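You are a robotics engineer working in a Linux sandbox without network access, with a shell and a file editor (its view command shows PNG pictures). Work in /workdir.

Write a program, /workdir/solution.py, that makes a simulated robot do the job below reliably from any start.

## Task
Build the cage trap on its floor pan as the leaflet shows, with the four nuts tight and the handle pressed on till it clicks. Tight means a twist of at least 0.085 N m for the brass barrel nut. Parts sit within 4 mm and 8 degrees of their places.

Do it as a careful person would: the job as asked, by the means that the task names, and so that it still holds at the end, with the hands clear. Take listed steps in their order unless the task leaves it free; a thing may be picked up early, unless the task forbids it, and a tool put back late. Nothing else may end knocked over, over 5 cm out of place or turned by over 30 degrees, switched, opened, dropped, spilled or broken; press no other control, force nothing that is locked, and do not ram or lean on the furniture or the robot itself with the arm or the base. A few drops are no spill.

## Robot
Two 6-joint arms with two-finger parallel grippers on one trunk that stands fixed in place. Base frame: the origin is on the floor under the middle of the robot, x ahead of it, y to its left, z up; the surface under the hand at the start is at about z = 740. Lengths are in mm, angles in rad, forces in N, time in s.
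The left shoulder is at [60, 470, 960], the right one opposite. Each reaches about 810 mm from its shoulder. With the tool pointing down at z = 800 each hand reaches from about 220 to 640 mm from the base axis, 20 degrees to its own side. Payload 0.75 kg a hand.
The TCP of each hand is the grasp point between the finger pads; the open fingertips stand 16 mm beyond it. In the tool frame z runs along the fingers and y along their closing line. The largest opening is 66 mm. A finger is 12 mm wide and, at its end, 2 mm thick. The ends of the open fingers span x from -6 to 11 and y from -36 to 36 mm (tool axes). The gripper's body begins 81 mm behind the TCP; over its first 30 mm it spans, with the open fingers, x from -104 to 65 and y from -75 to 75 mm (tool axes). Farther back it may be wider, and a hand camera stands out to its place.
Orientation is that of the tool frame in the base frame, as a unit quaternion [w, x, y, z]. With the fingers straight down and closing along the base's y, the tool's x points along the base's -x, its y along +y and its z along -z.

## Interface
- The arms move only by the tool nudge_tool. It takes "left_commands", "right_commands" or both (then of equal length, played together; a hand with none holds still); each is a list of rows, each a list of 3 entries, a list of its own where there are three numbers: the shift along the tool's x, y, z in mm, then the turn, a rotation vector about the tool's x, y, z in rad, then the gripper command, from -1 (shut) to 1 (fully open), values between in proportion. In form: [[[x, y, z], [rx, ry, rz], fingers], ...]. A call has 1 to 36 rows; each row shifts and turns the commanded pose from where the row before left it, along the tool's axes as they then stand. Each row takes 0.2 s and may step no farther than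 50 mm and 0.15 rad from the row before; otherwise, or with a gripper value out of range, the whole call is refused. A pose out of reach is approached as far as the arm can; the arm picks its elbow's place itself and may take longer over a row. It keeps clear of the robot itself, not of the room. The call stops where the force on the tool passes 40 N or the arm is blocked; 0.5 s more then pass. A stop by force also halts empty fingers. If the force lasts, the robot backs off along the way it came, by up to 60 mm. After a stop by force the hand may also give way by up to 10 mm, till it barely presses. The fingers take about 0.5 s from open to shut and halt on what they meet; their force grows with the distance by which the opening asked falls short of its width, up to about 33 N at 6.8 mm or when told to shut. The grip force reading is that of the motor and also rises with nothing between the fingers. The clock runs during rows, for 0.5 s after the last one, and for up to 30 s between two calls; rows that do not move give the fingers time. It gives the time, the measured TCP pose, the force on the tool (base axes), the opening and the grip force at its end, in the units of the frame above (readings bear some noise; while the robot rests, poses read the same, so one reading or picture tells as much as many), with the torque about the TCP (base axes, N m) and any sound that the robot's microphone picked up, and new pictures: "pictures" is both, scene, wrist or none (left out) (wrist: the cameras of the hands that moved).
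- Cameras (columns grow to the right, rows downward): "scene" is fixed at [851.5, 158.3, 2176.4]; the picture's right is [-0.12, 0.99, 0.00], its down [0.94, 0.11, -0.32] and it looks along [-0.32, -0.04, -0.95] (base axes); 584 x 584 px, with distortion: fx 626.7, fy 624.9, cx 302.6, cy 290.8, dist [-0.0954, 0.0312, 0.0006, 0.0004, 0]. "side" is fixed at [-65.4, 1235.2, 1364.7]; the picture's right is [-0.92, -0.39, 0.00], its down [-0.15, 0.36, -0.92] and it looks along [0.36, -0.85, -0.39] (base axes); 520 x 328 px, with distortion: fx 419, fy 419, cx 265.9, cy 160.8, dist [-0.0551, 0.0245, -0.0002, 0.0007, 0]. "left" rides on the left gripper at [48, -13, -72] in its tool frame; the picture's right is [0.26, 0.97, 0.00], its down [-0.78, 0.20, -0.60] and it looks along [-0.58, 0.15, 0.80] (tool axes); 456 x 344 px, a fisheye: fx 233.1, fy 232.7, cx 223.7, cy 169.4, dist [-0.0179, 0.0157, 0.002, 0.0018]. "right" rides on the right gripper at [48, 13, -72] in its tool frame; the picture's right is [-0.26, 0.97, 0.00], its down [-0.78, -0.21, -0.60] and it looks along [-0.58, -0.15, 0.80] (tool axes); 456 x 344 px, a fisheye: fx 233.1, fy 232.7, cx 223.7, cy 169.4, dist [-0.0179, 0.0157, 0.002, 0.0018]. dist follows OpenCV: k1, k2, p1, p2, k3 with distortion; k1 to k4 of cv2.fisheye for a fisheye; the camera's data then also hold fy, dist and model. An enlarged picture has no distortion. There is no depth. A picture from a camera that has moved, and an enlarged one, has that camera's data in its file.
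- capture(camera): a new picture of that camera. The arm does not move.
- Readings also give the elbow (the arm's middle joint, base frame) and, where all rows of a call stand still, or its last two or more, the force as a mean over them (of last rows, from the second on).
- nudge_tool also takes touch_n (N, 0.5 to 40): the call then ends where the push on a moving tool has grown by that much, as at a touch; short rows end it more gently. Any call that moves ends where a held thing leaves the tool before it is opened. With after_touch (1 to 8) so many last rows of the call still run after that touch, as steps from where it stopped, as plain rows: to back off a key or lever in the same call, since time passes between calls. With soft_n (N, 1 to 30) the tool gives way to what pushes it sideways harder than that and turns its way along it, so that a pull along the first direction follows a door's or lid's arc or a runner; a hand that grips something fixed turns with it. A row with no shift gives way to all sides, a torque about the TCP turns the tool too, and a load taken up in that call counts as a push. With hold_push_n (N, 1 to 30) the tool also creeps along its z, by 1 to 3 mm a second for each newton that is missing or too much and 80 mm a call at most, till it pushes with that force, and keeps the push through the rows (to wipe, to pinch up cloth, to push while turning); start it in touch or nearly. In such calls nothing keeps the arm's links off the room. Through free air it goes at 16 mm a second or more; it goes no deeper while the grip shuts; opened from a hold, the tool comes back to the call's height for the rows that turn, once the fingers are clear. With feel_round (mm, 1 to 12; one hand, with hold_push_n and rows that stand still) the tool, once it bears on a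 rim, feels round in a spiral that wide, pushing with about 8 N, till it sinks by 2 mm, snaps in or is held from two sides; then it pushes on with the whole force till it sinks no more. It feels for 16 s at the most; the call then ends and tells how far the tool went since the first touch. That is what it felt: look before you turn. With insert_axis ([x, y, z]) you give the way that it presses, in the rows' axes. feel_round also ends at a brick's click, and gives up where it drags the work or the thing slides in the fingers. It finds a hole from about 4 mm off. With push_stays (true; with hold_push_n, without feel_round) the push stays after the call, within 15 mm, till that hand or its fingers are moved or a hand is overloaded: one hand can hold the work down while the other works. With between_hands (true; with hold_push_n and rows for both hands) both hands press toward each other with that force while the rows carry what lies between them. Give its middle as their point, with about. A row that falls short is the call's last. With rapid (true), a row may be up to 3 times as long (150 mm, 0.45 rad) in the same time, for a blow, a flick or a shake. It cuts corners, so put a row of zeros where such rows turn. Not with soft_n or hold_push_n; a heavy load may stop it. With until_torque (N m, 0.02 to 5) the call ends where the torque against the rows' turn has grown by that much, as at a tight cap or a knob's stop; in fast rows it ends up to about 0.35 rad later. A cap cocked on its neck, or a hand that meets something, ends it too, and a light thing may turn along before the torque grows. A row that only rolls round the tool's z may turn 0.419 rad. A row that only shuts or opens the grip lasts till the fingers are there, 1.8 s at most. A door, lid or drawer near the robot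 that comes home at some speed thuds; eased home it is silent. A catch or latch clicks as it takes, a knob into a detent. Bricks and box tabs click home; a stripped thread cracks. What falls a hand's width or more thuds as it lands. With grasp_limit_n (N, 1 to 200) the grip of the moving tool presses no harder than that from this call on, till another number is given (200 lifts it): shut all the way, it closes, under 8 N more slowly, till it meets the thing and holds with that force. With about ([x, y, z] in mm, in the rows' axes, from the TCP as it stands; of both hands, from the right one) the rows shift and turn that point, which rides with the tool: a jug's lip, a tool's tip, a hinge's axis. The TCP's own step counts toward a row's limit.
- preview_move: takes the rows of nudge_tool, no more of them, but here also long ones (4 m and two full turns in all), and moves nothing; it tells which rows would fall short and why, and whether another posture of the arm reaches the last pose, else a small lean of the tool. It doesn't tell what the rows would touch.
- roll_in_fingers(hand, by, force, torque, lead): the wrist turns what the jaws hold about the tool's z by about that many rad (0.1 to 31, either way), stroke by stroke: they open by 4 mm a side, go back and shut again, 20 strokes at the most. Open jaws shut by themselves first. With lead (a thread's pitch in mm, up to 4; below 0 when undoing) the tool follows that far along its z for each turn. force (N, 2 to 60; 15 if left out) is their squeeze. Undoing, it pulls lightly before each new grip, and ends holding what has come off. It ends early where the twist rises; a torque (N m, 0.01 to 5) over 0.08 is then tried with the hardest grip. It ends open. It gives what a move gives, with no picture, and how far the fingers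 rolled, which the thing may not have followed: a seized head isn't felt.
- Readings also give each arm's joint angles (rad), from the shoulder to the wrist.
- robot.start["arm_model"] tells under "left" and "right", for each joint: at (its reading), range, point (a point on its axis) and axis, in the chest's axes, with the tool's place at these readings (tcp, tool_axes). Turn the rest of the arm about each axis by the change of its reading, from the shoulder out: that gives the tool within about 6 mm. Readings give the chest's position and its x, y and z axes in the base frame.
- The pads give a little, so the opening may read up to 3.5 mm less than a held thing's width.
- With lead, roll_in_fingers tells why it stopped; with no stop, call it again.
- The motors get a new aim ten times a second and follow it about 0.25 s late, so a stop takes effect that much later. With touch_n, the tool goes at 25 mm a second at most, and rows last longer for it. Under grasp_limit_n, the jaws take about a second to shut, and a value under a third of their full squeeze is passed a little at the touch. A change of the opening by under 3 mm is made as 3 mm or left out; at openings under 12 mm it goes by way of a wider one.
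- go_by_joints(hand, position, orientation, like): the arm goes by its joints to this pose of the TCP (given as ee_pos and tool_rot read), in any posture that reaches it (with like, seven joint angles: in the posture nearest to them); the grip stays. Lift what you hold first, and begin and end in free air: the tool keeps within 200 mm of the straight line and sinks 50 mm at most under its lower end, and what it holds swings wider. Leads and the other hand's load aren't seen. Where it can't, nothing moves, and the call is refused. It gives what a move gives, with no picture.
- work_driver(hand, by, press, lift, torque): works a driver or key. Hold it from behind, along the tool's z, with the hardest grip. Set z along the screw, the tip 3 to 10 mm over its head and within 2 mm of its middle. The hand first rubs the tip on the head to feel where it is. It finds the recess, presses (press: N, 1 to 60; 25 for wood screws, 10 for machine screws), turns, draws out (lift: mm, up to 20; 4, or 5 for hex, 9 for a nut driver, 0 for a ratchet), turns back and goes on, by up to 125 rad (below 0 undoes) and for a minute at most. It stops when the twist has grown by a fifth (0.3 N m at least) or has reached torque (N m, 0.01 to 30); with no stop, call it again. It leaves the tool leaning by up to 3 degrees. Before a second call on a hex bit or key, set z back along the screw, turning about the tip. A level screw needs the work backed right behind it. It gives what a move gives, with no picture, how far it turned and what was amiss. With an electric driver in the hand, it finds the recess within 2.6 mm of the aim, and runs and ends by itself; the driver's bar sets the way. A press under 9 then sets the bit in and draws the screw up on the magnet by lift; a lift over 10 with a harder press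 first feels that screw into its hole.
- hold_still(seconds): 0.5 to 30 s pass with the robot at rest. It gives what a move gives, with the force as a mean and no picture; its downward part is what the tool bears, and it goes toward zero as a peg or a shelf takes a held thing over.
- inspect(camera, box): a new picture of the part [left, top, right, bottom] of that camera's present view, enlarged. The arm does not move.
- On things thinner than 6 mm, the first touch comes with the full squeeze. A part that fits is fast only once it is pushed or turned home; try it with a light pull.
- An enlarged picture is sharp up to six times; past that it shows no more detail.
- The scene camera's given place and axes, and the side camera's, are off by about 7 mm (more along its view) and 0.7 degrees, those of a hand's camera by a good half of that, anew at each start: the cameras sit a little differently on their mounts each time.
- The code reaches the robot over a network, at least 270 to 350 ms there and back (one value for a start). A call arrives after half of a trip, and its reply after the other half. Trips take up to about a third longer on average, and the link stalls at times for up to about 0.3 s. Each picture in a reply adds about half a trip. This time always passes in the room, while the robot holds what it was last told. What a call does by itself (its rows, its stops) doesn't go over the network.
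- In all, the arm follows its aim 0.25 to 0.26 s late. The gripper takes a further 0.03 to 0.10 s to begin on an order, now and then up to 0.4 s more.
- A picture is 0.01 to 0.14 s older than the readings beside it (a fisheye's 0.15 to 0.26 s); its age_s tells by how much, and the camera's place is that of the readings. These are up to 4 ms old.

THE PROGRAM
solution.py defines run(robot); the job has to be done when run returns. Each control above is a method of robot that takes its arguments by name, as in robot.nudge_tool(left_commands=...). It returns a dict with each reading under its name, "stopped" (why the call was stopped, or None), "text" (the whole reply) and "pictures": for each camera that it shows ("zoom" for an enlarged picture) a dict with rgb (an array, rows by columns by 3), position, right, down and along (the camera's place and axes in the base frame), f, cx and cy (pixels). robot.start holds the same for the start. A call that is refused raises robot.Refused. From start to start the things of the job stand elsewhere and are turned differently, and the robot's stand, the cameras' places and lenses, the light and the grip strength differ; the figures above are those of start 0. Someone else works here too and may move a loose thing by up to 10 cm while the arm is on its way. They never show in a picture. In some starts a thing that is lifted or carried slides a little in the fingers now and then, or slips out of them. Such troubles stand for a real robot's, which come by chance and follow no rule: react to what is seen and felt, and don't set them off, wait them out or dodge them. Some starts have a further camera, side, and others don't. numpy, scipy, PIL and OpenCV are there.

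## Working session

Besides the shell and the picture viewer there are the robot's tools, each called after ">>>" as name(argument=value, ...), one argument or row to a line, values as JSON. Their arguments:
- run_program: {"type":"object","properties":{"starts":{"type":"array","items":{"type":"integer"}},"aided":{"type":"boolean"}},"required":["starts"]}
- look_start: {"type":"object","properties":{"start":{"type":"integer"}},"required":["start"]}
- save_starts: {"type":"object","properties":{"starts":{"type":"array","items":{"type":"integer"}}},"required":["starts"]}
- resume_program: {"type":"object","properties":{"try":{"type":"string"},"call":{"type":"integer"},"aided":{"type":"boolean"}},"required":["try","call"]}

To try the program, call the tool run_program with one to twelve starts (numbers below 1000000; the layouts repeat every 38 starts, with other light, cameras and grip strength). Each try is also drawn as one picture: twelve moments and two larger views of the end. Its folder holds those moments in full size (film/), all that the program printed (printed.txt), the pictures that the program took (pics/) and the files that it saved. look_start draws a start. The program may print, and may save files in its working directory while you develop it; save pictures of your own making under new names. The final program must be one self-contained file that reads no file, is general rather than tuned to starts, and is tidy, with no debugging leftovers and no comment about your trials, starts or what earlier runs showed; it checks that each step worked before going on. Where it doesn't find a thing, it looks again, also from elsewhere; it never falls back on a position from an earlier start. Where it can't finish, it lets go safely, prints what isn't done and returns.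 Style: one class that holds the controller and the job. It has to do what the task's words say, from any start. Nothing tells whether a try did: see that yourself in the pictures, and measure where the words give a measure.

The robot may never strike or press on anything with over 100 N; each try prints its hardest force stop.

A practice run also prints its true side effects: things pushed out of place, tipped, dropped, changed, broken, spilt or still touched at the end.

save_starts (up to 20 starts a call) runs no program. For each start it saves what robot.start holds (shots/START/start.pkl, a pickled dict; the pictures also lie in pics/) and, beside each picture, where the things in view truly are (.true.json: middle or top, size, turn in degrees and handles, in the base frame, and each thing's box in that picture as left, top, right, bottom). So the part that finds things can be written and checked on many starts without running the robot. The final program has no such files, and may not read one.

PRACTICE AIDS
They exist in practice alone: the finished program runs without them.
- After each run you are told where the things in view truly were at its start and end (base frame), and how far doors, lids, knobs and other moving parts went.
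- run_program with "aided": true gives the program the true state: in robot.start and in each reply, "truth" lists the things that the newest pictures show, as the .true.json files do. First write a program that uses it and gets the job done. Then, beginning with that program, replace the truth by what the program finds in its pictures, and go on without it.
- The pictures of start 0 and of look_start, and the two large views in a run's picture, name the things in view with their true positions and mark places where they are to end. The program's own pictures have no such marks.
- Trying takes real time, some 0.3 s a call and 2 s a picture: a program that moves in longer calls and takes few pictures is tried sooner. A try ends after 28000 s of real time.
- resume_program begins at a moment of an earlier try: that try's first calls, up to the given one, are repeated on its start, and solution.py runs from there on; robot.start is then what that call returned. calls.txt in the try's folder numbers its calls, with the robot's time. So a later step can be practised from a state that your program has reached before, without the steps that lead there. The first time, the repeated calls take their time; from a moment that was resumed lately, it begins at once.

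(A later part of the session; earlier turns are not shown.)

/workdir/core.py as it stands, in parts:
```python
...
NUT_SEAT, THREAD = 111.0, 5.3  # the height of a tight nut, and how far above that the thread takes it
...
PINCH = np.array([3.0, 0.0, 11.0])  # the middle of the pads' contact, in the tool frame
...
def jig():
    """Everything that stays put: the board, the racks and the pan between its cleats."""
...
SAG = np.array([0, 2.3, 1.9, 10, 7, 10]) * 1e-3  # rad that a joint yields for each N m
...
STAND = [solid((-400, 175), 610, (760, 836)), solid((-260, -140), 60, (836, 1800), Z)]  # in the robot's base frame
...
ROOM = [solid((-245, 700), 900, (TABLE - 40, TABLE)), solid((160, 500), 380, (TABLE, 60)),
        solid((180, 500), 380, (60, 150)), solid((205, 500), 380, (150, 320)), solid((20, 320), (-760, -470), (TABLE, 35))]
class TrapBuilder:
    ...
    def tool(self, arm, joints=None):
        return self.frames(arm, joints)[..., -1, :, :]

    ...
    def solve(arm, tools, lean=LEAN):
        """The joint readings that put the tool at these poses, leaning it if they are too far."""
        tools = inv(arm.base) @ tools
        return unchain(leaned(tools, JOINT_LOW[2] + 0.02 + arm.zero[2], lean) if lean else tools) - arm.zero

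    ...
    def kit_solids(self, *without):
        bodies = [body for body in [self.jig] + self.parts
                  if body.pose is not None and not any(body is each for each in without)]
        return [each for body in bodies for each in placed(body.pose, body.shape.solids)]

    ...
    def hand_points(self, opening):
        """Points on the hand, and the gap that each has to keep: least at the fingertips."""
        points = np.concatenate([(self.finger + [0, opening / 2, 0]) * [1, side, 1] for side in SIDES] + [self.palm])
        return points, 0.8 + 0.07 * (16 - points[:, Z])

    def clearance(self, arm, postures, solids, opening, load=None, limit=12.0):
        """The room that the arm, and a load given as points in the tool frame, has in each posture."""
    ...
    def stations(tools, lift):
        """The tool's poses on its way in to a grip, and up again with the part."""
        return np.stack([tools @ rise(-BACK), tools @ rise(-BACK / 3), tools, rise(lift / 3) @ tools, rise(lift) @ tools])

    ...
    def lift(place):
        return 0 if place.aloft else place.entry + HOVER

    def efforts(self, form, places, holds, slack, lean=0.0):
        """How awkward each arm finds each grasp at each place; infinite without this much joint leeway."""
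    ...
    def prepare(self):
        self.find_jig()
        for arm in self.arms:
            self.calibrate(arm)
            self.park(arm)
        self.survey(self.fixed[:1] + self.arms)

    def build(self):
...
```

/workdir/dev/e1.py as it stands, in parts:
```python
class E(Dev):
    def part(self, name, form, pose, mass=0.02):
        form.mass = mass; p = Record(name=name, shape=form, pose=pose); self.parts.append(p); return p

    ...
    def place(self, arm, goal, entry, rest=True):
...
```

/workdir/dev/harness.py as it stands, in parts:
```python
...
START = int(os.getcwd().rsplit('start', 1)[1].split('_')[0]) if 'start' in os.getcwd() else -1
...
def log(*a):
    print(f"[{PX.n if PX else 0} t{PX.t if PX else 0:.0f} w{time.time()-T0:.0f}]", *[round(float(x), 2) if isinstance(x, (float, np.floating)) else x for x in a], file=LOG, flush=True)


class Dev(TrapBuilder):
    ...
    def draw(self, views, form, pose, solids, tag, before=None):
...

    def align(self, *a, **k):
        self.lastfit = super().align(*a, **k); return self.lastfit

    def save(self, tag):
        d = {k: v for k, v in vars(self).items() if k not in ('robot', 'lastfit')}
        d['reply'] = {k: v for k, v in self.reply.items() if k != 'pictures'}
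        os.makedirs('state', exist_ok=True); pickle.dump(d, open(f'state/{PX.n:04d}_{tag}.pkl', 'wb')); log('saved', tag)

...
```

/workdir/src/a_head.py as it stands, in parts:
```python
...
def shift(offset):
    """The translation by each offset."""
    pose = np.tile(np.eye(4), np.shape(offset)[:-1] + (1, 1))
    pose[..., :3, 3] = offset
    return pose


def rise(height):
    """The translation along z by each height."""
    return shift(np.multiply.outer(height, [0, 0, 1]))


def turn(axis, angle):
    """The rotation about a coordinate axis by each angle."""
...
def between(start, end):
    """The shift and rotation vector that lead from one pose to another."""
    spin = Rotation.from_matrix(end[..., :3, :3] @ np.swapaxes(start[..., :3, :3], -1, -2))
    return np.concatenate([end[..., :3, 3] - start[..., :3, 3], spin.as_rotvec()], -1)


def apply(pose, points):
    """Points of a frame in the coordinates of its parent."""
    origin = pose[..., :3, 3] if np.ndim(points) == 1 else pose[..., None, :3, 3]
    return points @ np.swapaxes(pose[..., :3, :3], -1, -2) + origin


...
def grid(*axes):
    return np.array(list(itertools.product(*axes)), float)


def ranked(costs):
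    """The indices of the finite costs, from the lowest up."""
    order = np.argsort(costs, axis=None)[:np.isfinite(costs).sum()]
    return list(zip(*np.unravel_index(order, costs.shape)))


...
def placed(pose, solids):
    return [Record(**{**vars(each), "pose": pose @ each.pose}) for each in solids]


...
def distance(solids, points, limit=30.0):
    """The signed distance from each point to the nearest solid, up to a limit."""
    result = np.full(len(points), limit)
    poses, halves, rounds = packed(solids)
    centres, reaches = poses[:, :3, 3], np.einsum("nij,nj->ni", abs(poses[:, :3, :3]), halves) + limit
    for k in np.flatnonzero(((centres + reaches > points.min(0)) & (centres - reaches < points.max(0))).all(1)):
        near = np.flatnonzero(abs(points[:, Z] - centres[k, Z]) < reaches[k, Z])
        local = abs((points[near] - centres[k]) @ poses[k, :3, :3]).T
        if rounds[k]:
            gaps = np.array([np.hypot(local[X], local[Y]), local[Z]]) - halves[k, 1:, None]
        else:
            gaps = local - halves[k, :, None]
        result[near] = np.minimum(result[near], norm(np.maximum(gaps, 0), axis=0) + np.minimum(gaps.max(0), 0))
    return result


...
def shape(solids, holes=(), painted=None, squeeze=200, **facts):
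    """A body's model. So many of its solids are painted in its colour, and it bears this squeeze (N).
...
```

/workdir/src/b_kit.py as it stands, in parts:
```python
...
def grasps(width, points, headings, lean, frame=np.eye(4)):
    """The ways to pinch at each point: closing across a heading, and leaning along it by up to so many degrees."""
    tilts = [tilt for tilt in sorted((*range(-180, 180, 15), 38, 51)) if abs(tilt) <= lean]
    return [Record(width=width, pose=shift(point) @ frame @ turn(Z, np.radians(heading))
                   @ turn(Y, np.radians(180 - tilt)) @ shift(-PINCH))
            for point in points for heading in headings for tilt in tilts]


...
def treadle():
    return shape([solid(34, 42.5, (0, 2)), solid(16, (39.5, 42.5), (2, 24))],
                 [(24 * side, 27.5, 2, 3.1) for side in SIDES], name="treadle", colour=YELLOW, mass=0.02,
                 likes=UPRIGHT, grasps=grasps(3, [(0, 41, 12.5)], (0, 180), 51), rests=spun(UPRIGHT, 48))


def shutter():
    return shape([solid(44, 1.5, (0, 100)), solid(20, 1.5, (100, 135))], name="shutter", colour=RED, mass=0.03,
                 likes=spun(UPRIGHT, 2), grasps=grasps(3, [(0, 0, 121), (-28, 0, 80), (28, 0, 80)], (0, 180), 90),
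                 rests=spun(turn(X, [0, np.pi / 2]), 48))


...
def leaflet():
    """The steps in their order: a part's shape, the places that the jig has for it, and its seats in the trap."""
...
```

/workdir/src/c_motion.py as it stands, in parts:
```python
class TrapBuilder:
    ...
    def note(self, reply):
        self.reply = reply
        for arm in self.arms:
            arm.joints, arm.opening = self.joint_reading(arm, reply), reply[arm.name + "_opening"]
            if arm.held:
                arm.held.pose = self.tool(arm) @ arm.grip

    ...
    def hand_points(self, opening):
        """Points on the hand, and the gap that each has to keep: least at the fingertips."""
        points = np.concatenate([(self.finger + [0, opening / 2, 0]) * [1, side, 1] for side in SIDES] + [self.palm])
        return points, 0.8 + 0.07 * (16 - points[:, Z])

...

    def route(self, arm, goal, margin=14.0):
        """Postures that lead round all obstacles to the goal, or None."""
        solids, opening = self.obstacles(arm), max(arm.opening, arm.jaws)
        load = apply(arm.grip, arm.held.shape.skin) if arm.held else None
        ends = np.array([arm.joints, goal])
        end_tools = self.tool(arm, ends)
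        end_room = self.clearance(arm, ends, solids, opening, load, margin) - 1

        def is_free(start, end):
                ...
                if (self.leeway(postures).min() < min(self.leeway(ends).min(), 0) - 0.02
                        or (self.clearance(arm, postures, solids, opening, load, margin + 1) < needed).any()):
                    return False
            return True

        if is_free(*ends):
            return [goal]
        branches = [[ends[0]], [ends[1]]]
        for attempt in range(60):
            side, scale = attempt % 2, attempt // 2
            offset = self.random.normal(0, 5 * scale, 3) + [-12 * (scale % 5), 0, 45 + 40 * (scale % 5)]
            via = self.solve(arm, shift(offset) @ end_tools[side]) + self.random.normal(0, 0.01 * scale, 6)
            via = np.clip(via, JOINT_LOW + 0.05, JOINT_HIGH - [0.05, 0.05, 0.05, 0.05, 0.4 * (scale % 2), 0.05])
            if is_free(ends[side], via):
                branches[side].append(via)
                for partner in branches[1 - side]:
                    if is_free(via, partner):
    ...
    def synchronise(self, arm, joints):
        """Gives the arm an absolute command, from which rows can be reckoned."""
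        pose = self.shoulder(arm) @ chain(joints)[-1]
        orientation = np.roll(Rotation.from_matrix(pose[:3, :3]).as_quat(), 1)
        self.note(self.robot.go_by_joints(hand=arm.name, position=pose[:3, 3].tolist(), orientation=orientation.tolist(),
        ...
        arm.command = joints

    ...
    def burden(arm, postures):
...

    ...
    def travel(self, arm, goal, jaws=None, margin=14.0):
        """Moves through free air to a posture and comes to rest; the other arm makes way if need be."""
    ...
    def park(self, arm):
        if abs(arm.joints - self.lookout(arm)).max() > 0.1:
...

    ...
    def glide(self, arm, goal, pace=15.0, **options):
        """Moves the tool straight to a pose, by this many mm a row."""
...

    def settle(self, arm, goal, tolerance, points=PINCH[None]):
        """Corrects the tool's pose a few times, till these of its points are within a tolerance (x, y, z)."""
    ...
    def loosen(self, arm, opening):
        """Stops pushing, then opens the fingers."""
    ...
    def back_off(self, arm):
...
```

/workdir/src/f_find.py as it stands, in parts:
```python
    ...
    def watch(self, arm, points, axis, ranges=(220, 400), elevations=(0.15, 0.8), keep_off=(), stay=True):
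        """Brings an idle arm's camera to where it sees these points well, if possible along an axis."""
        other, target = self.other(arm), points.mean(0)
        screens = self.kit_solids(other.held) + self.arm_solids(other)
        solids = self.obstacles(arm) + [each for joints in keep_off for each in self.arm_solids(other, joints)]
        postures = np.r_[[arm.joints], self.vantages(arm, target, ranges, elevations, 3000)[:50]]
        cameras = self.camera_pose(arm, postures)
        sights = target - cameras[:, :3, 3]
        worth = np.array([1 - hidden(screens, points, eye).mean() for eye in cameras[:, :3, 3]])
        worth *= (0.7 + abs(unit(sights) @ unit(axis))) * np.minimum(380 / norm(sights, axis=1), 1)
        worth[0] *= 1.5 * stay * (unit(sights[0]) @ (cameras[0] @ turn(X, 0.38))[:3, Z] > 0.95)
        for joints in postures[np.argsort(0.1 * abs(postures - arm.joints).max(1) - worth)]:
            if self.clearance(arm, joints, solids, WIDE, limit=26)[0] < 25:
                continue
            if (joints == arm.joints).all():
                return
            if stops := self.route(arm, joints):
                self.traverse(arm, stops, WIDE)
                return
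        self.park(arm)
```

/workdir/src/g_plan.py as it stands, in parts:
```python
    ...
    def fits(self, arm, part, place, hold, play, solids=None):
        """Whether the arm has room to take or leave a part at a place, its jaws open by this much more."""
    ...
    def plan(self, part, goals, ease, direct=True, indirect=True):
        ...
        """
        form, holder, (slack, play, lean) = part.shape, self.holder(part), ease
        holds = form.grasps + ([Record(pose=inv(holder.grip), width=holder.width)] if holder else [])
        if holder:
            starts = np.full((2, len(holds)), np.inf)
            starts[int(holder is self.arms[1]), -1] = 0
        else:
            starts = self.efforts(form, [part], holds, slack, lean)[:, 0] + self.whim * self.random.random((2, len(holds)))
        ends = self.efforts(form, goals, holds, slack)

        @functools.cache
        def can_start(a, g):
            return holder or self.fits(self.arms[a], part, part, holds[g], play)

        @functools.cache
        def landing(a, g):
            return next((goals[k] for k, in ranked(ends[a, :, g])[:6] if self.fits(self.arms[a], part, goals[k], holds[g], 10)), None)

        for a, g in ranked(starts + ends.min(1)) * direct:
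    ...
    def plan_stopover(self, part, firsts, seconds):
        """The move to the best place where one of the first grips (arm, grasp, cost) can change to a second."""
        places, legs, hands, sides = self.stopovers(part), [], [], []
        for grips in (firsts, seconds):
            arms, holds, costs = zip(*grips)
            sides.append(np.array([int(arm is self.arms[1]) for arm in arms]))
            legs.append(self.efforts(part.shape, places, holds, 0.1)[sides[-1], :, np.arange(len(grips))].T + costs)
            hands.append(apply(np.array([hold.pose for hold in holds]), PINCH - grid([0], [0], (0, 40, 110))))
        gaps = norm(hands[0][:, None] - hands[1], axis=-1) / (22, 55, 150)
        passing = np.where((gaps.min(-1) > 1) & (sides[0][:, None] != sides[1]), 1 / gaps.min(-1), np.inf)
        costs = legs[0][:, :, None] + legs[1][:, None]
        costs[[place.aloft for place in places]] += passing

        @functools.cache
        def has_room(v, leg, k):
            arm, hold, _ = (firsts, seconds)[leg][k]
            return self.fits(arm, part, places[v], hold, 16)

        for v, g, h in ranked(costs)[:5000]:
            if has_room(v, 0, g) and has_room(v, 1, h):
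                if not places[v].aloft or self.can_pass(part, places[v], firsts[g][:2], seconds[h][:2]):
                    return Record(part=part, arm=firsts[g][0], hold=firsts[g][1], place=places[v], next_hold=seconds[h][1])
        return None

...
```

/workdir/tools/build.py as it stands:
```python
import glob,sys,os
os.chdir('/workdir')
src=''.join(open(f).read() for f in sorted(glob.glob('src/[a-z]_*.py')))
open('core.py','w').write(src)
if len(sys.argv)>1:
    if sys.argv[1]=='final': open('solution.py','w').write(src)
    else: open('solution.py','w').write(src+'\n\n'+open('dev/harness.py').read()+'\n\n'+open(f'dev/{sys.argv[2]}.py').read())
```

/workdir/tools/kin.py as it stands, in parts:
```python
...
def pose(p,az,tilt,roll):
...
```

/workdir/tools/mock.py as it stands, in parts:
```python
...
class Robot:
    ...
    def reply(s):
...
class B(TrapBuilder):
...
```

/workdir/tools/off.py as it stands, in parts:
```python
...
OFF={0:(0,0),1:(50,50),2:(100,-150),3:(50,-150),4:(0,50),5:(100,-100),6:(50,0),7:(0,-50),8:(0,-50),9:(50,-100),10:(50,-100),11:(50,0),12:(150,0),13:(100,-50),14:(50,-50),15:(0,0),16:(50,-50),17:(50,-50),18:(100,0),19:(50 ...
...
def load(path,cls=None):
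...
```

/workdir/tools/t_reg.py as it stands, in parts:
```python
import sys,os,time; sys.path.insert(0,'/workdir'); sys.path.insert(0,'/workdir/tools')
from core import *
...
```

View /workdir/start0/pics/000_scene.png

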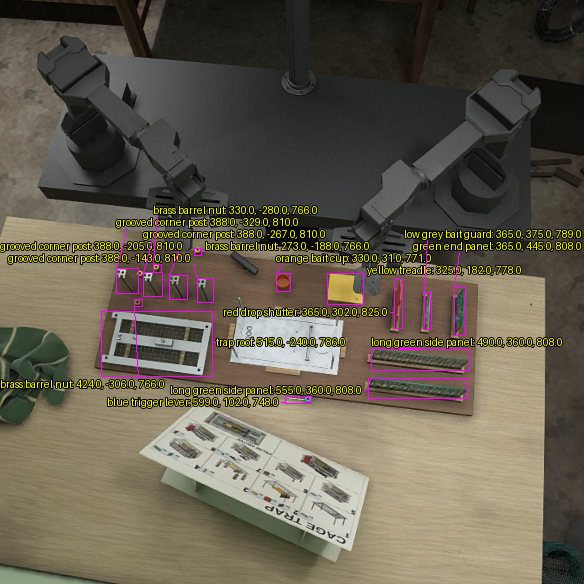

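```bash
cd /workdir && python3 tools/build.py && cat > tools/t_plan.py <<'EOF'
from mock import *
def setup(s,upto,off=None):
    rng=np.random.default_rng(s); r=Robot(); b=B(r); dx,dy=off or OFF[s%20]; to_kit=shift([-470.-dx,-60-dy,-758]); b.scenery=ROOM+placed(to_kit,STAND); b.trace=''
    st=load('/workdir/runs/014_start1/state/*cal.pkl')
    for a,o in zip(b.arms,st.arms):
        a.base=to_kit@a.nominal_base; a.mount=o.nominal_mount
    for form,_,seats in b.steps:
        if form.name==upto: return b,form,seats
        for seat,p in zip(seats,[p for p in b.parts if p.shape is form]): p.pose=seat.pose; p.done=True
def why(b,arm,part,place,hold,play):
    solids=b.kit_solids(part)+b.scenery+placed(place.pose,part.shape.solids)
    q=b.solve(arm,b.stations(place.pose@hold.pose,b.lift(place)))
    pts,g=b.hand_points(hold.width+play)
    out=[]
    for qq in q:
        P=apply(b.tool(arm,qq),pts); d=distance(solids,P)-g; k=d.argmin(); out.append((round(d[k],1),pts[k],P[k]))
    return min(out,key=lambda o:o[0]), b.clearance(arm,q,solids,hold.width+play,limit=1)
if __name__=='__main__':
  for name in ('treadle','bait cup','shutter'):
    b,form,seats=setup(0,name); part=next(p for p in b.parts if p.shape is form)
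    for pl in ([part] if part.pose is not None else [])+[seats[0]]:
      e=b.efforts(form,[pl],form.grasps,0.15)
      for a,_,g in ranked(e)[:3]:
        print(name,pl is part,a,g,e[a,0,g],why(b,b.arms[a],part,pl,form.grasps[g],10))
EOF
cd tools && OMP_NUM_THREADS=1 python3 t_plan.py
```

```text
treadle True 0 2 -0.3251565955198376 ((np.float64(-5.6), array([ -23.,   76., -110.]), array([-88.57, 239.5 , 130.65])), array([ 1.  , -4.54, -5.62, -5.54, -3.54]))
treadle True 0 3 -0.2983731358873976 ((np.float64(-4.5), array([-23. ,  76. , -94.5]), array([-119. ,  239.5,  126. ])), array([ 1.  , -3.45, -4.54, -5.54, -3.45]))
treadle True 0 12 -0.2935900327514928 ((np.float64(-4.1), array([ 21. , -76. , -94.5]), array([-127. ,  239.5,  126. ])), array([ 1.  , -3.45, -4.54, -4.54, -3.45]))
treadle False 0 11 -0.22415441451503765 ((np.float64(-10.4), array([-23. , -76. , -94.5]), array([-52.42, 109.5 , 110.68])), array([ 1.  , -8.45, -9.54, -9.54, -6.45]))
treadle False 0 4 -0.21671837005049183 ((np.float64(-3.7), array([ 21. ,  76. , -94.5]), array([-44.69, 109.5 , 112.75])), array([ 1.  , -3.45, -4.54, -4.54,  1.  ]))
treadle False 0 5 -0.144153564123282 ((np.float64(-7.4), array([  6.33,  76.  , -94.5 ]), array([-55.64, 109.5 , 105.2 ])), array([ 1.  , -7.45, -7.54, -7.54, -6.45]))
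bait cup False 0 69 -0.699825918200309 ((np.float64(-8.3), array([-23.  , -25.33, -94.5 ]), array([-52.42, 107.33, 116.18])), array([-6.  , -7.45, -8.54, -8.08, -5.82]))
bait cup False 0 5 -0.6955527264229319 ((np.float64(-7.9), array([ 34.67,  28.  , -80.  ]), array([-54.14, 110.  , 100.7 ])), array([-4.84, -6.54, -8.08, -8.08, -7.54]))
bait cup False 0 36 -0.68627244232465 ((np.float64(-9.0), array([ -0.6, -52. , -70. ]), array([ 52.  , 110.32, 112.8 ])), array([-5.  , -8.82, -5.82, -5.82, -5.82]))
shutter True 0 6 -0.7692307692307693 ((np.float64(4.2), array([-2.5, -6.5, 16. ]), array([-99.5, 238.5, 131. ])), array([1., 1., 1., 1., 1.]))
shutter True 0 5 -0.7351565955198376 ((np.float64(4.2), array([-2.5, -6.5, 16. ]), array([-97.1 , 238.5 , 129.24])), array([1., 1., 1., 1., 1.]))
shutter True 0 7 -0.6838144579019755 ((np.float64(4.2), array([-2.5,  6.5, 16. ]), array([-102.28,  251.5 ,  132.08])), array([1., 1., 1., 1., 1.]))
shutter False 1 19 -0.5927524859628488 ((np.float64(-1.0), array([ 1.17, -6.5 , 16.  ]), array([   0.91, -103.5 ,  122.75])), array([ 1.  ,  1.  , -1.08,  1.  ,  1.  ]))
shutter False 1 8 -0.5728500988513139 ((np.float64(-1.0), array([ 4.83,  6.5 , 16.  ]), array([   0.91, -103.5 ,  122.75])), array([ 1.  ,  1.  , -1.08,  1.  ,  1.  ]))
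shutter False 1 9 -0.5411640281126666 ((np.float64(-1.0), array([ 4.95,  6.93, 12.  ]), array([  -0.92, -103.07,  126.01])), array([ 1.  ,  1.  , -1.08,  1.  ,  1.  ]))
```

```bash
cd /workdir && python3 - <<'EOF'
import re
def sub(f,a,b):
    s=open(f).read(); assert s.count(a)==1,(f,a,s.count(a)); open(f,'w').write(s.replace(a,b))
sub('src/b_kit.py',"(*range(-180, 180, 15), 38, 51)","(*range(-180, 180, 15), -7, 7, 38, 51)")
sub('src/b_kit.py',"grasps(3, [(0, 41, 12.5)], (0, 180), 51)","grasps(3, grid((-7, 0), [41], [12.5]), (0, 180), 51)")
sub('src/b_kit.py',"[(0, 0, 121), (-28, 0, 80), (28, 0, 80)]","[(0, 0, 127), (-28, 0, 80), (28, 0, 80)]")
sub('src/c_motion.py',"0.8 + 0.07 * (16","0.8 + 0.055 * (16")
sub('src/g_plan.py',"""            return next((goals[k] for k, in ranked(ends[a, :, g])[:6] if self.fits(self.arms[a], part, goals[k], holds[g], 10)), None)
""","""            for k, in ranked(ends[a, :, g]):
                key = (a, holds[g].width, *(goals[k].pose @ holds[g].pose).round(2).flat)
                if key not in tried:
                    tried[key] = self.fits(self.arms[a], part, goals[k], holds[g], 10)
                if tried[key]:
                    return goals[k]
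            return None
""")
sub('src/g_plan.py',"ends = self.efforts(form, goals, holds, slack)\n","ends, tried = self.efforts(form, goals, holds, slack), {}\n")
sub('src/g_plan.py',"1 / gaps.min(-1), np.inf)","2 / (1 + gaps.min(-1)), np.inf)")
EOF
cat > tools/ed.py <<'EOF'
def sub(f,a,b):
    f='/workdir/'+f; s=open(f).read(); assert s.count(a)==1,(f,a,s.count(a)); open(f,'w').write(s.replace(a,b))
EOF
python3 tools/build.py && cd tools && OMP_NUM_THREADS=1 python3 -m cProfile -s cumtime mock.py 0 | head -50
```

```text
Trying again, since the left arm has no free way.
0 (0, 0) OK sim 741 calls 319 pics 126 cpu 46  |trea L, |cup L, |guar L, |post Rdown L, R, Rdown L, R, |pane L, L, |pane L, |roof R R, |nut L (l5.2), R (r1.9), R (l5.6), L (r5.2), |hand R, |leve R, |shut Lair R,
         21350138 function calls (21323476 primitive calls) in 46.308 seconds

   Ordered by: cumulative time

   ncalls  tottime  percall  cumtime  percall filename:lineno(function)
    379/1    0.003    0.000   46.310   46.310 {built-in method builtins.exec}
        1    0.001    0.001   46.310   46.310 mock.py:1(<module>)
        1    0.001    0.001   45.962   45.962 mock.py:49(trial)
       18    0.001    0.000   45.598    2.533 core.py:1435(install)
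       22    0.000    0.000   42.482    1.931 core.py:1356(carry)
       21    0.004    0.000   40.094    1.909 core.py:1321(put)
      115    0.086    0.001   39.982    0.348 core.py:600(route)
     7558    0.364    0.000   38.274    0.005 core.py:586(clearance)
     4202    0.125    0.000   37.961    0.009 core.py:608(is_free)
     8819   11.264    0.001   35.254    0.004 core.py:116(distance)
       25    0.008    0.000   32.235    1.289 core.py:1097(watch)
   587239   18.173    0.000   18.173    0.000 {method 'reduce' of 'numpy.ufunc' objects}
   237320    0.092    0.000   11.439    0.000 {method 'max' of 'numpy.ndarray' objects}
   237320    0.056    0.000   11.348    0.000 _methods.py:41(_amax)
       56    0.004    0.000   10.371    0.185 core.py:684(travel)
   249106    1.205    0.000    4.759    0.000 _linalg.py:2623(norm)
    22628    0.578    0.000    3.566    0.000 core.py:394(chain)
    54513    0.027    0.000    3.435    0.000 {method 'min' of 'numpy.ndarray' objects}
    54513    0.016    0.000    3.408    0.000 _methods.py:45(_amin)
    15208    0.107    0.000    2.689    0.000 core.py:547(frames)
       22    0.000    0.000    2.103    0.096 core.py:1234(next_move)
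       30    0.001    0.000    2.103    0.070 mock.py:31(plan)
       30    0.004    0.000    2.102    0.070 core.py:1170(plan)
     3801    0.054    0.000    1.957    0.001 core.py:554(solve)
   230866    0.252    0.000    1.930    0.000 numeric.py:680(flatnonzero)
   150580    0.762    0.000    1.818    0.000 core.py:38(turn)
      555    0.004    0.000    1.747    0.003 core.py:1143(fits)
       21    0.001    0.000    1.740    0.083 core.py:1253(take)
    10094    0.019    0.000    1.607    0.000 core.py:111(packed)
    40376    0.464    0.000    1.588    0.000 core.py:113(<genexpr>)
   339116    0.161    0.000    1.584    0.000 fromnumeric.py:51(_wrapfunc)
      267    0.009    0.000    1.548    0.006 core.py:664(follow)
313491/302799    0.132    0.000    1.546    0.000 {built-in method builtins.all}
      319    0.014    0.000    1.502    0.005 core.py:647(send)
     7363    0.012    0.000    1.407    0.000 core.py:551(tool)
   232141    0.075    0.000    1.392    0.000 fromnumeric.py:2018(nonzero)
    57002    1.264    0.000    1.360    0.000 core.py:60(apply)
     1446    0.002    0.000    1.348    0.001 core.py:1147(<genexpr>)
   162096    0.344    0.000    1.319    0.000 core.py:26(shift)
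     3585    0.118    0.000    1.279    0.000 core.py:420(leaned)
        9    0.000    0.000    1.276    0.142 core.py:1203(<genexpr>)
        9    0.000    0.000    1.258    0.140 core.py:703(park)
   232141    1.187    0.000    1.187    0.000 {method 'nonzero' of 'numpy.ndarray' objects}
```

```bash
cd /workdir && python3 - <<'EOF'
import sys; sys.path.insert(0,'tools')
from ed import sub
sub('src/c_motion.py','def route(self, arm, goal, margin=14.0):','def route(self, arm, goal, margin=14.0, attempts=60):')
sub('src/c_motion.py','for attempt in range(60):','for attempt in range(attempts):')
sub('src/f_find.py','if stops := self.route(arm, joints):','if stops := self.route(arm, joints, attempts=10):')
sub('src/a_head.py','''    for k in np.flatnonzero(((centres + reaches > points.min(0)) & (centres - reaches < points.max(0))).all(1)):
        near = np.flatnonzero(abs(points[:, Z] - centres[k, Z]) < reaches[k, Z])
        local = abs((points[near] - centres[k]) @ poses[k, :3, :3]).T
''','''    points = np.ascontiguousarray(points.T)
    for k in np.flatnonzero(((centres + reaches > points.min(1)) & (centres - reaches < points.max(1))).all(1)):
        near = np.flatnonzero((abs(points[1:] - centres[k, 1:, None]) < reaches[k, 1:, None]).all(0))
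        local = abs(poses[k, :3, :3].T @ (points[:, near] - centres[k, :, None]))
''')
EOF
cat >> dev/harness.py <<'EOF'
        old = self.steps; self.steps = leaflet(); forms = {f.name: f for f, _, _ in self.steps}
        for p in self.parts: p.shape = forms[p.shape.name]
        self.jig.shape = jig(); self.note(self.robot.start)

    def true(self, part):
        """True centre (kit frame) of the nearest like thing."""
        if not PX.truth: return None
        if not hasattr(self, 'origin'):
            o = shift([60, 470, 960])[:3, 3] - self.arms[0].base[:3, 3]
            self.origin = np.r_[np.round((o[:2] - [470, 60]) / 50) * 50 + [470, 60], 758]
        c = [np.array(t.get('centre', t.get('top'))) - self.origin for t in PX.truth if part.shape.name.split()[-1] in t['name']]
        m = apply(part.pose, part.shape.middle)
        return min(c, key=lambda v: norm(v - m)) if c else None

    def force(self, arm):
        return np.array(self.reply[arm.name + '_ft_force']), np.array(self.reply[arm.name + '_wrist_torque'])

    def pictures(self, *a, **k):
        self.lastviews = super().pictures(*a, **k); return self.lastviews

    def align(self, *a, **k):
        self.prevfit = getattr(self, 'lastfit', None); self.lastfit = super().align(*a, **k); return self.lastfit

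    def observe(self, part, cameras, *a, **k):
        p0 = part.pose; ok = super().observe(part, cameras, *a, **k); who = sys._getframe(1).f_code.co_name
        log('observe', who, part.shape.name, ok, 'match', self.prevfit.match, self.lastfit.match, self.lastfit.count, 'step', between(p0 @ shift(part.shape.middle), part.pose @ shift(part.shape.middle)) * MM,
            'at', apply(part.pose, part.shape.middle), 'true', self.true(part))
        self.draw(self.lastviews, part.shape, part.pose, self.kit_solids(part), f'{who} {part.shape.name} {self.prevfit.match:.2f} {self.lastfit.match:.2f}')
        return ok

    def survey(self, cameras):
        super().survey(cameras)
        for p in self.parts:
            if not p.home and not p.done: log('  part', p.shape.name, None if p.pose is None else (p.pose[:3, 3], p.pose[:3, 2]))

    def next_move(self, parts, goals, *a, **k):
        t = time.process_time(); m = super().next_move(parts, goals, *a, **k)
        log('PLAN', m.part.shape.name, m.arm.name, 'pinch', apply(m.hold.pose, PINCH), 'z', (m.part.pose @ m.hold.pose)[:3, 2], '->', 'air' if m.place.aloft else '', m.place.pose[:3, 3],
            (m.place.pose @ m.hold.pose)[:3, 2], 'q', self.solve(m.arm, m.place.pose @ m.hold.pose), 'cpu', time.process_time() - t)
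        return m

    def follow(self, arm, postures, *a, **k):
        super().follow(arm, postures, *a, **k)
        who = '<'.join(f.name for f in traceback.extract_stack()[-2:-6:-1] if f.name not in ('install', 'carry', 'run', 'build'))
        P = shift(PINCH); miss = between(self.tool(arm, postures[-1]) @ P, self.tool(arm) @ P) * MM
        log('   ', arm.name[0], who, len(postures), 'at', apply(self.tool(arm), PINCH), 'miss', miss.round(1), 'F', *self.force(arm), 'o', arm.opening,
            *(('part', arm.held.pose[:3, 3]) if arm.held else ()))

    def shut(self, arm, *a, **k):
        try: super().shut(arm, *a, **k)
        finally: log('shut', arm.name, a, arm.opening, self.reply[arm.name + '_finger_force'], 'F', *self.force(arm))

    def recover(self, *a):
        log('RECOVER', traceback.format_exc().split('\n')[-2]); super().recover(*a)

    def install(self, form, seat):
        if any(p.done and p.shape is form and norm(p.pose[:3, 3] - seat.pose[:3, 3]) < 30 for p in self.parts): return
        log('=====', form.name, seat.pose[:3, 3]); super().install(form, seat); self.save(form.name.split()[-1])


MM = np.array([1, 1, 1, 1e3, 1e3, 1e3])
EOF
python3 - <<'EOF'
import sys; sys.path.insert(0,'/workdir/tools')
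from ed import sub
sub('dev/harness.py',"""    def align(self, *a, **k):
        self.lastfit = super().align(*a, **k); return self.lastfit

""","")
sub('dev/harness.py',"('robot', 'lastfit')","('robot', 'lastfit', 'prevfit', 'lastviews')")
EOF
cat > dev/job.py <<'EOF'
def run(robot):
    b = Dev(robot)
    try:
        b.build()
    except Exception:
        log(traceback.format_exc()); print(traceback.format_exc()[-300:])
    log('END')
EOF
cat > dev/e4.py <<'EOF'
def run(robot):
    global NUT_SQUEEZE
    b = Dev(robot)
    try:
        b.prepare(); b.save('prep')
        if START in (8, 15):
            form, _, seats = b.steps[7]
            for seat, NUT_SQUEEZE in zip(seats[2:], (8, 25) if START == 8 else (15, 200)):
                try: b.install(form, seat)
                except RuntimeError as e: log('FAILED', e)
                T = shift([*seat.pose[:2, 3], NUT_SEAT + 10.5]) @ turn(Y, np.pi) @ shift([0, 0, -11])
                a = b.arms[int(seat.pose[1, 3] < 0)]
                b.travel(a, b.solve(a, rise(30) @ T), 28); b.glide(a, T); b.settle(a, T, 1)
                r = b.robot.roll_in_fingers(hand=a.name, by=2.5, force=15, torque=0.1, lead=1.5); log('ROLL', [l for l in r['text'].split('\n') if not l.startswith(('left', 'right', 'chest', 'truth'))]); b.note(r)
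                b.synchronise(a, a.joints - SAG * b.burden(a, a.joints)); b.loosen(a, 28); b.back_off(a); b.park(a)
        else:
            for form, _, seats in b.steps[:7]:
                for seat in seats: b.install(form, seat)
    except Exception:
        log(traceback.format_exc()); print(traceback.format_exc()[-300:])
    log('END')
EOF
python3 tools/build.py dev e4; cd tools; (OMP_NUM_THREADS=1 nice python3 mock.py 1 2 3 4 5 6 7 9 10 12 13 14 16 18 19 20,150,-50 21,150,-100 22,100,50 23,0,-100 24,0,-150 > /tmp/mock1.txt 2>&1 &)
```

```text
(no output)
```

>>> run_program(
  starts=[0,17,8,15],
  aided=true,
)

```text
start 0: the program ran to its end; ended at 721 s after 432 calls; force stops 0; side effects: tr side1 is still touched; picture: runs/015_start0/film.png
truly, at the start (base frame, mm): yellow treadle middle [325.0, 182.0, 778.0], turned -90.0 degrees; orange bait cup middle [330.0, 31.0, 771.0], turned 30.0 degrees; grooved corner post middle [388.0, -143.0, 810.0], turned -90.0 degrees; grooved corner post middle [388.0, -205.0, 810.0], turned -90.0 degrees; grooved corner post middle [388.0, -267.0, 810.0], turned -90.0 degrees; grooved corner post middle [388.0, -329.0, 810.0], turned -90.0 degrees; long green side panel middle [555.0, 360.0, 808.0], turned -90.0 degrees; long green side panel middle [490.0, 360.0, 808.0], turned -90.0 degrees; green end panel middle [365.0, 445.0, 808.0], turned 0.0 degrees; low grey bait guard middle [365.0, 375.0, 789.0], turned 0.0 degrees; red drop shutter middle [365.0, 302.0, 825.0], turned 0.0 degrees; trap roof middle [515.0, -240.0, 786.0], turned -90.0 degrees; blue trigger lever middle [599.0, 102.0, 748.0], turned -88.0 degrees; brass barrel nut middle [273.0, -188.0, 766.0], turned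 21.0 degrees; brass barrel nut middle [330.0, -280.0, 766.0], turned 32.0 degrees; brass barrel nut middle [424.0, -306.0, 766.0], turned -177.0 degrees
truly, at the end (base frame, mm): yellow treadle middle [470.0, 53.0, 773.0], turned -91.0 degrees; orange bait cup middle [470.0, 143.0, 774.0], turned -137.0 degrees; grooved corner post middle [523.0, 167.0, 817.0], turned -134.0 degrees; grooved corner post middle [519.0, -51.0, 817.0], turned 159.0 degrees; grooved corner post middle [422.0, 168.0, 813.0], turned -90.0 degrees; grooved corner post middle [422.0, -46.0, 813.0], turned -1.0 degrees; long green side panel middle [555.0, 360.0, 808.0], turned -90.0 degrees; long green side panel middle [357.0, 84.0, 1037.0], turned -96.0 degrees; green end panel middle [365.0, 445.0, 808.0], turned 0.0 degrees; low grey bait guard middle [471.0, 113.0, 792.0], turned -180.0 degrees; red drop shutter middle [365.0, 300.0, 825.0], turned 0.0 degrees; trap roof middle [515.0, -240.0, 786.0], turned -90.0 degrees; blue trigger lever middle [599.0, 102.0, 748.0], turned -88.0 degrees; brass barrel nut middle [273.0, -188.0, 766.0], turned 21.0 degrees; brass barrel nut middle [330.0, -280.0, 766.0], turned 32.0 degrees; brass barrel nut middle [424.0, -306.0, 766.0], turned -177.0 degrees
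Trying again, since the long panel sticks 37 mm above its place.
Trying again, since the long panel sticks 6 mm above its place.
Trying again, since the long panel has shifted.
Trying again, since the long panel does not sit as it should.
Trying again, since the left arm was stopped: stopped in row 9 (left hand): the arm was blocked; the commanded pose is now the measured one.
().install(form, seat); self.save(form.name.split()[-1])
                                               ~~~~~~~~~~~~~~~^^^^^^^^^^^^
  File "solution.py", line 1459, in install
    raise RuntimeError(f"the {form.name} does not get to its place")
RuntimeError: the long panel does not get to its place

start 17: the program ran to its end; ended at 356 s after 270 calls; force stops 0; side effects: none; picture: runs/015_start17/film.png
truly, at the start (base frame, mm): yellow treadle middle [375.0, 132.0, 778.0], turned -90.0 degrees; orange bait cup middle [392.0, 33.0, 771.0], turned -90.0 degrees; grooved corner post middle [438.0, -193.0, 810.0], turned -90.0 degrees; grooved corner post middle [438.0, -255.0, 810.0], turned -90.0 degrees; grooved corner post middle [438.0, -317.0, 810.0], turned -90.0 degrees; grooved corner post middle [438.0, -379.0, 810.0], turned -90.0 degrees; long green side panel middle [605.0, 310.0, 808.0], turned -90.0 degrees; long green side panel middle [540.0, 310.0, 808.0], turned -90.0 degrees; green end panel middle [415.0, 395.0, 808.0], turned 0.0 degrees; low grey bait guard middle [415.0, 325.0, 789.0], turned 0.0 degrees; red drop shutter middle [415.0, 252.0, 825.0], turned 0.0 degrees; trap roof middle [565.0, -290.0, 786.0], turned -90.0 degrees; blue trigger lever middle [375.0, -38.0, 766.0], turned -90.0 degrees; brass barrel nut middle [333.0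, -261.0, 766.0], turned 75.0 degrees; brass barrel nut middle [369.0, -317.0, 766.0], turned 23.0 degrees; brass barrel nut middle [399.0, -290.0, 766.0], turned 174.0 degrees
truly, at the end (base frame, mm): yellow treadle middle [375.0, 133.0, 778.0], turned -90.0 degrees; orange bait cup middle [392.0, 33.0, 771.0], turned -90.0 degrees; grooved corner post middle [438.0, -193.0, 810.0], turned -90.0 degrees; grooved corner post middle [438.0, -255.0, 810.0], turned -90.0 degrees; grooved corner post middle [438.0, -317.0, 810.0], turned -90.0 degrees; grooved corner post middle [438.0, -379.0, 810.0], turned -90.0 degrees; long green side panel middle [605.0, 310.0, 808.0], turned -90.0 degrees; long green side panel middle [540.0, 310.0, 808.0], turned -90.0 degrees; green end panel middle [415.0, 395.0, 808.0], turned 0.0 degrees; low grey bait guard middle [415.0, 325.0, 789.0], turned 0.0 degrees; red drop shutter middle [415.0, 252.0, 825.0], turned 0.0 degrees; trap roof middle [565.0, -290.0, 786.0], turned -90.0 degrees; blue trigger lever middle [375.0, -38.0, 766.0], turned -90.0 degrees; brass barrel nut middle [333.0, -261.0, 766.0], turned 75.0 degrees; brass barrel nut middle [369.0, -317.0, 766.0], turned 23.0 degrees; brass barrel nut middle [399.0, -290.0, 766.0], turned 174.0 degrees
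Trying again, since the left arm has no free way.
per().install(form, seat); self.save(form.name.split()[-1])
                                               ~~~~~~~~~~~~~~~^^^^^^^^^^^^
  File "solution.py", line 1459, in install
    raise RuntimeError(f"the {form.name} does not get to its place")
RuntimeError: the treadle does not get to its place

start 8: the program ran to its end; ended at 420 s after 201 calls; force stops 3, the hardest at 42 N; side effects: none; picture: runs/015_start8/film.png
truly, at the start (base frame, mm): yellow treadle middle [325.0, 133.0, 778.0], turned -90.0 degrees; orange bait cup middle [284.0, 10.0, 771.0], turned -26.0 degrees; grooved corner post middle [388.0, -193.0, 810.0], turned -90.0 degrees; grooved corner post middle [388.0, -255.0, 810.0], turned -90.0 degrees; grooved corner post middle [388.0, -317.0, 810.0], turned -90.0 degrees; grooved corner post middle [388.0, -379.0, 810.0], turned -90.0 degrees; long green side panel middle [555.0, 310.0, 808.0], turned -90.0 degrees; long green side panel middle [490.0, 310.0, 808.0], turned -90.0 degrees; green end panel middle [365.0, 395.0, 808.0], turned 0.0 degrees; low grey bait guard middle [365.0, 325.0, 789.0], turned 0.0 degrees; red drop shutter middle [365.0, 252.0, 825.0], turned 0.0 degrees; trap roof middle [515.0, -290.0, 786.0], turned -90.0 degrees; blue trigger lever middle [581.0, 19.0, 766.0], turned 86.0 degrees; brass barrel nut middle [345.0, -6.0, 766.0], turned 41.0 degrees; brass barrel nut middle [430.0, -251.0, 766.0], turned 115.0 degrees; brass barrel nut middle [302.0, -283.0, 766.0], turned -29.0 degrees
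truly, at the end (base frame, mm): yellow treadle middle [325.0, 133.0, 778.0], turned -90.0 degrees; orange bait cup middle [284.0, 10.0, 771.0], turned -26.0 degrees; grooved corner post middle [388.0, -193.0, 810.0], turned -90.0 degrees; grooved corner post middle [388.0, -255.0, 810.0], turned -90.0 degrees; grooved corner post middle [388.0, -317.0, 810.0], turned -90.0 degrees; grooved corner post middle [388.0, -379.0, 810.0], turned -90.0 degrees; long green side panel middle [555.0, 310.0, 808.0], turned -90.0 degrees; long green side panel middle [490.0, 310.0, 808.0], turned -90.0 degrees; green end panel middle [365.0, 395.0, 808.0], turned 0.0 degrees; low grey bait guard middle [365.0, 325.0, 789.0], turned 0.0 degrees; red drop shutter middle [365.0, 252.0, 825.0], turned 0.0 degrees; trap roof middle [515.0, -290.0, 786.0], turned -90.0 degrees; blue trigger lever middle [581.0, 19.0, 766.0], turned 86.0 degrees; brass barrel nut middle [282.0, -59.0, 766.0], turned -91.0 degrees; brass barrel nut middle [430.0, -248.0, 766.0], turned 113.0 degrees; brass barrel nut middle [302.0, -283.0, 766.0], turned -29.0 degrees
Trying again, since the right arm was stopped: stopped in row 1 (right hand): the force on the tool passed its limit at 42 N (the readings are from after the stop); the commanded pose is now the measured one.
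Trying again, since the right arm was stopped: stopped in row 1 (right hand): the force on the tool passed its limit at 40 N (the readings are from after the stop); the commanded pose is now the measured one.
Trying again, since the right arm was stopped: stopped in row 1 (right hand): the force on the tool passed its limit at 40 N (the readings are from after the stop); the commanded pose is now the measured one.
Trying again, since there is no way to bring the nut to its place.
Trying again, since there is no way to bring the nut to its place.

start 15: the program ran to its end; ended at 434 s after 210 calls; force stops 3, the hardest at 45 N; side effects: none; picture: runs/015_start15/film.png
truly, at the start (base frame, mm): yellow treadle middle [325.0, 182.0, 778.0], turned -90.0 degrees; orange bait cup middle [589.0, 101.0, 771.0], turned 55.0 degrees; grooved corner post middle [388.0, -143.0, 810.0], turned -90.0 degrees; grooved corner post middle [388.0, -205.0, 810.0], turned -90.0 degrees; grooved corner post middle [388.0, -267.0, 810.0], turned -90.0 degrees; grooved corner post middle [388.0, -329.0, 810.0], turned -90.0 degrees; long green side panel middle [555.0, 360.0, 808.0], turned -90.0 degrees; long green side panel middle [490.0, 360.0, 808.0], turned -90.0 degrees; green end panel middle [365.0, 445.0, 808.0], turned 0.0 degrees; low grey bait guard middle [365.0, 375.0, 789.0], turned 0.0 degrees; red drop shutter middle [365.0, 302.0, 825.0], turned 0.0 degrees; trap roof middle [515.0, -240.0, 786.0], turned -90.0 degrees; blue trigger lever middle [282.0, 321.0, 766.0], turned -80.0 degrees; brass barrel nut middle [355.0, -73.0, 766.0], turned 13.0 degrees; brass barrel nut middle [297.0, -314.0, 766.0], turned 47.0 degrees; brass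 barrel nut middle [346.0, -346.0, 766.0], turned 36.0 degrees
truly, at the end (base frame, mm): yellow treadle middle [325.0, 183.0, 778.0], turned -90.0 degrees; orange bait cup middle [589.0, 101.0, 771.0], turned 55.0 degrees; grooved corner post middle [388.0, -143.0, 810.0], turned -90.0 degrees; grooved corner post middle [388.0, -205.0, 810.0], turned -90.0 degrees; grooved corner post middle [388.0, -267.0, 810.0], turned -90.0 degrees; grooved corner post middle [388.0, -329.0, 810.0], turned -90.0 degrees; long green side panel middle [555.0, 360.0, 808.0], turned -90.0 degrees; long green side panel middle [490.0, 360.0, 808.0], turned -90.0 degrees; green end panel middle [365.0, 445.0, 808.0], turned 0.0 degrees; low grey bait guard middle [365.0, 375.0, 789.0], turned 0.0 degrees; red drop shutter middle [365.0, 301.0, 825.0], turned 0.0 degrees; trap roof middle [515.0, -240.0, 786.0], turned -90.0 degrees; blue trigger lever middle [282.0, 321.0, 766.0], turned -80.0 degrees; brass barrel nut middle [355.0, -74.0, 766.0], turned 12.0 degrees; brass barrel nut middle [417.0, 169.0, 877.0], turned 170.0 degrees; brass barrel nut middle [346.0, -346.0, 766.0], turned 36.0 degrees
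Trying again, since the right arm was stopped: stopped in row 1 (right hand): the force on the tool passed its limit at 43 N (the readings are from after the stop); the commanded pose is now the measured one.
Trying again, since the right arm was stopped: stopped in row 1 (right hand): the force on the tool passed its limit at 40 N (the readings are from after the stop); the commanded pose is now the measured one.
Trying again, since the right arm was stopped: stopped in row 1 (right hand): the force on the tool passed its limit at 45 N (the readings are from after the stop); the commanded pose is now the measured one.
Trying again, since there is no way to bring the nut to its place.
Trying again, since there is no way to bring the nut to its place.
Trying again, since there is no way to bring the nut to its place.
```

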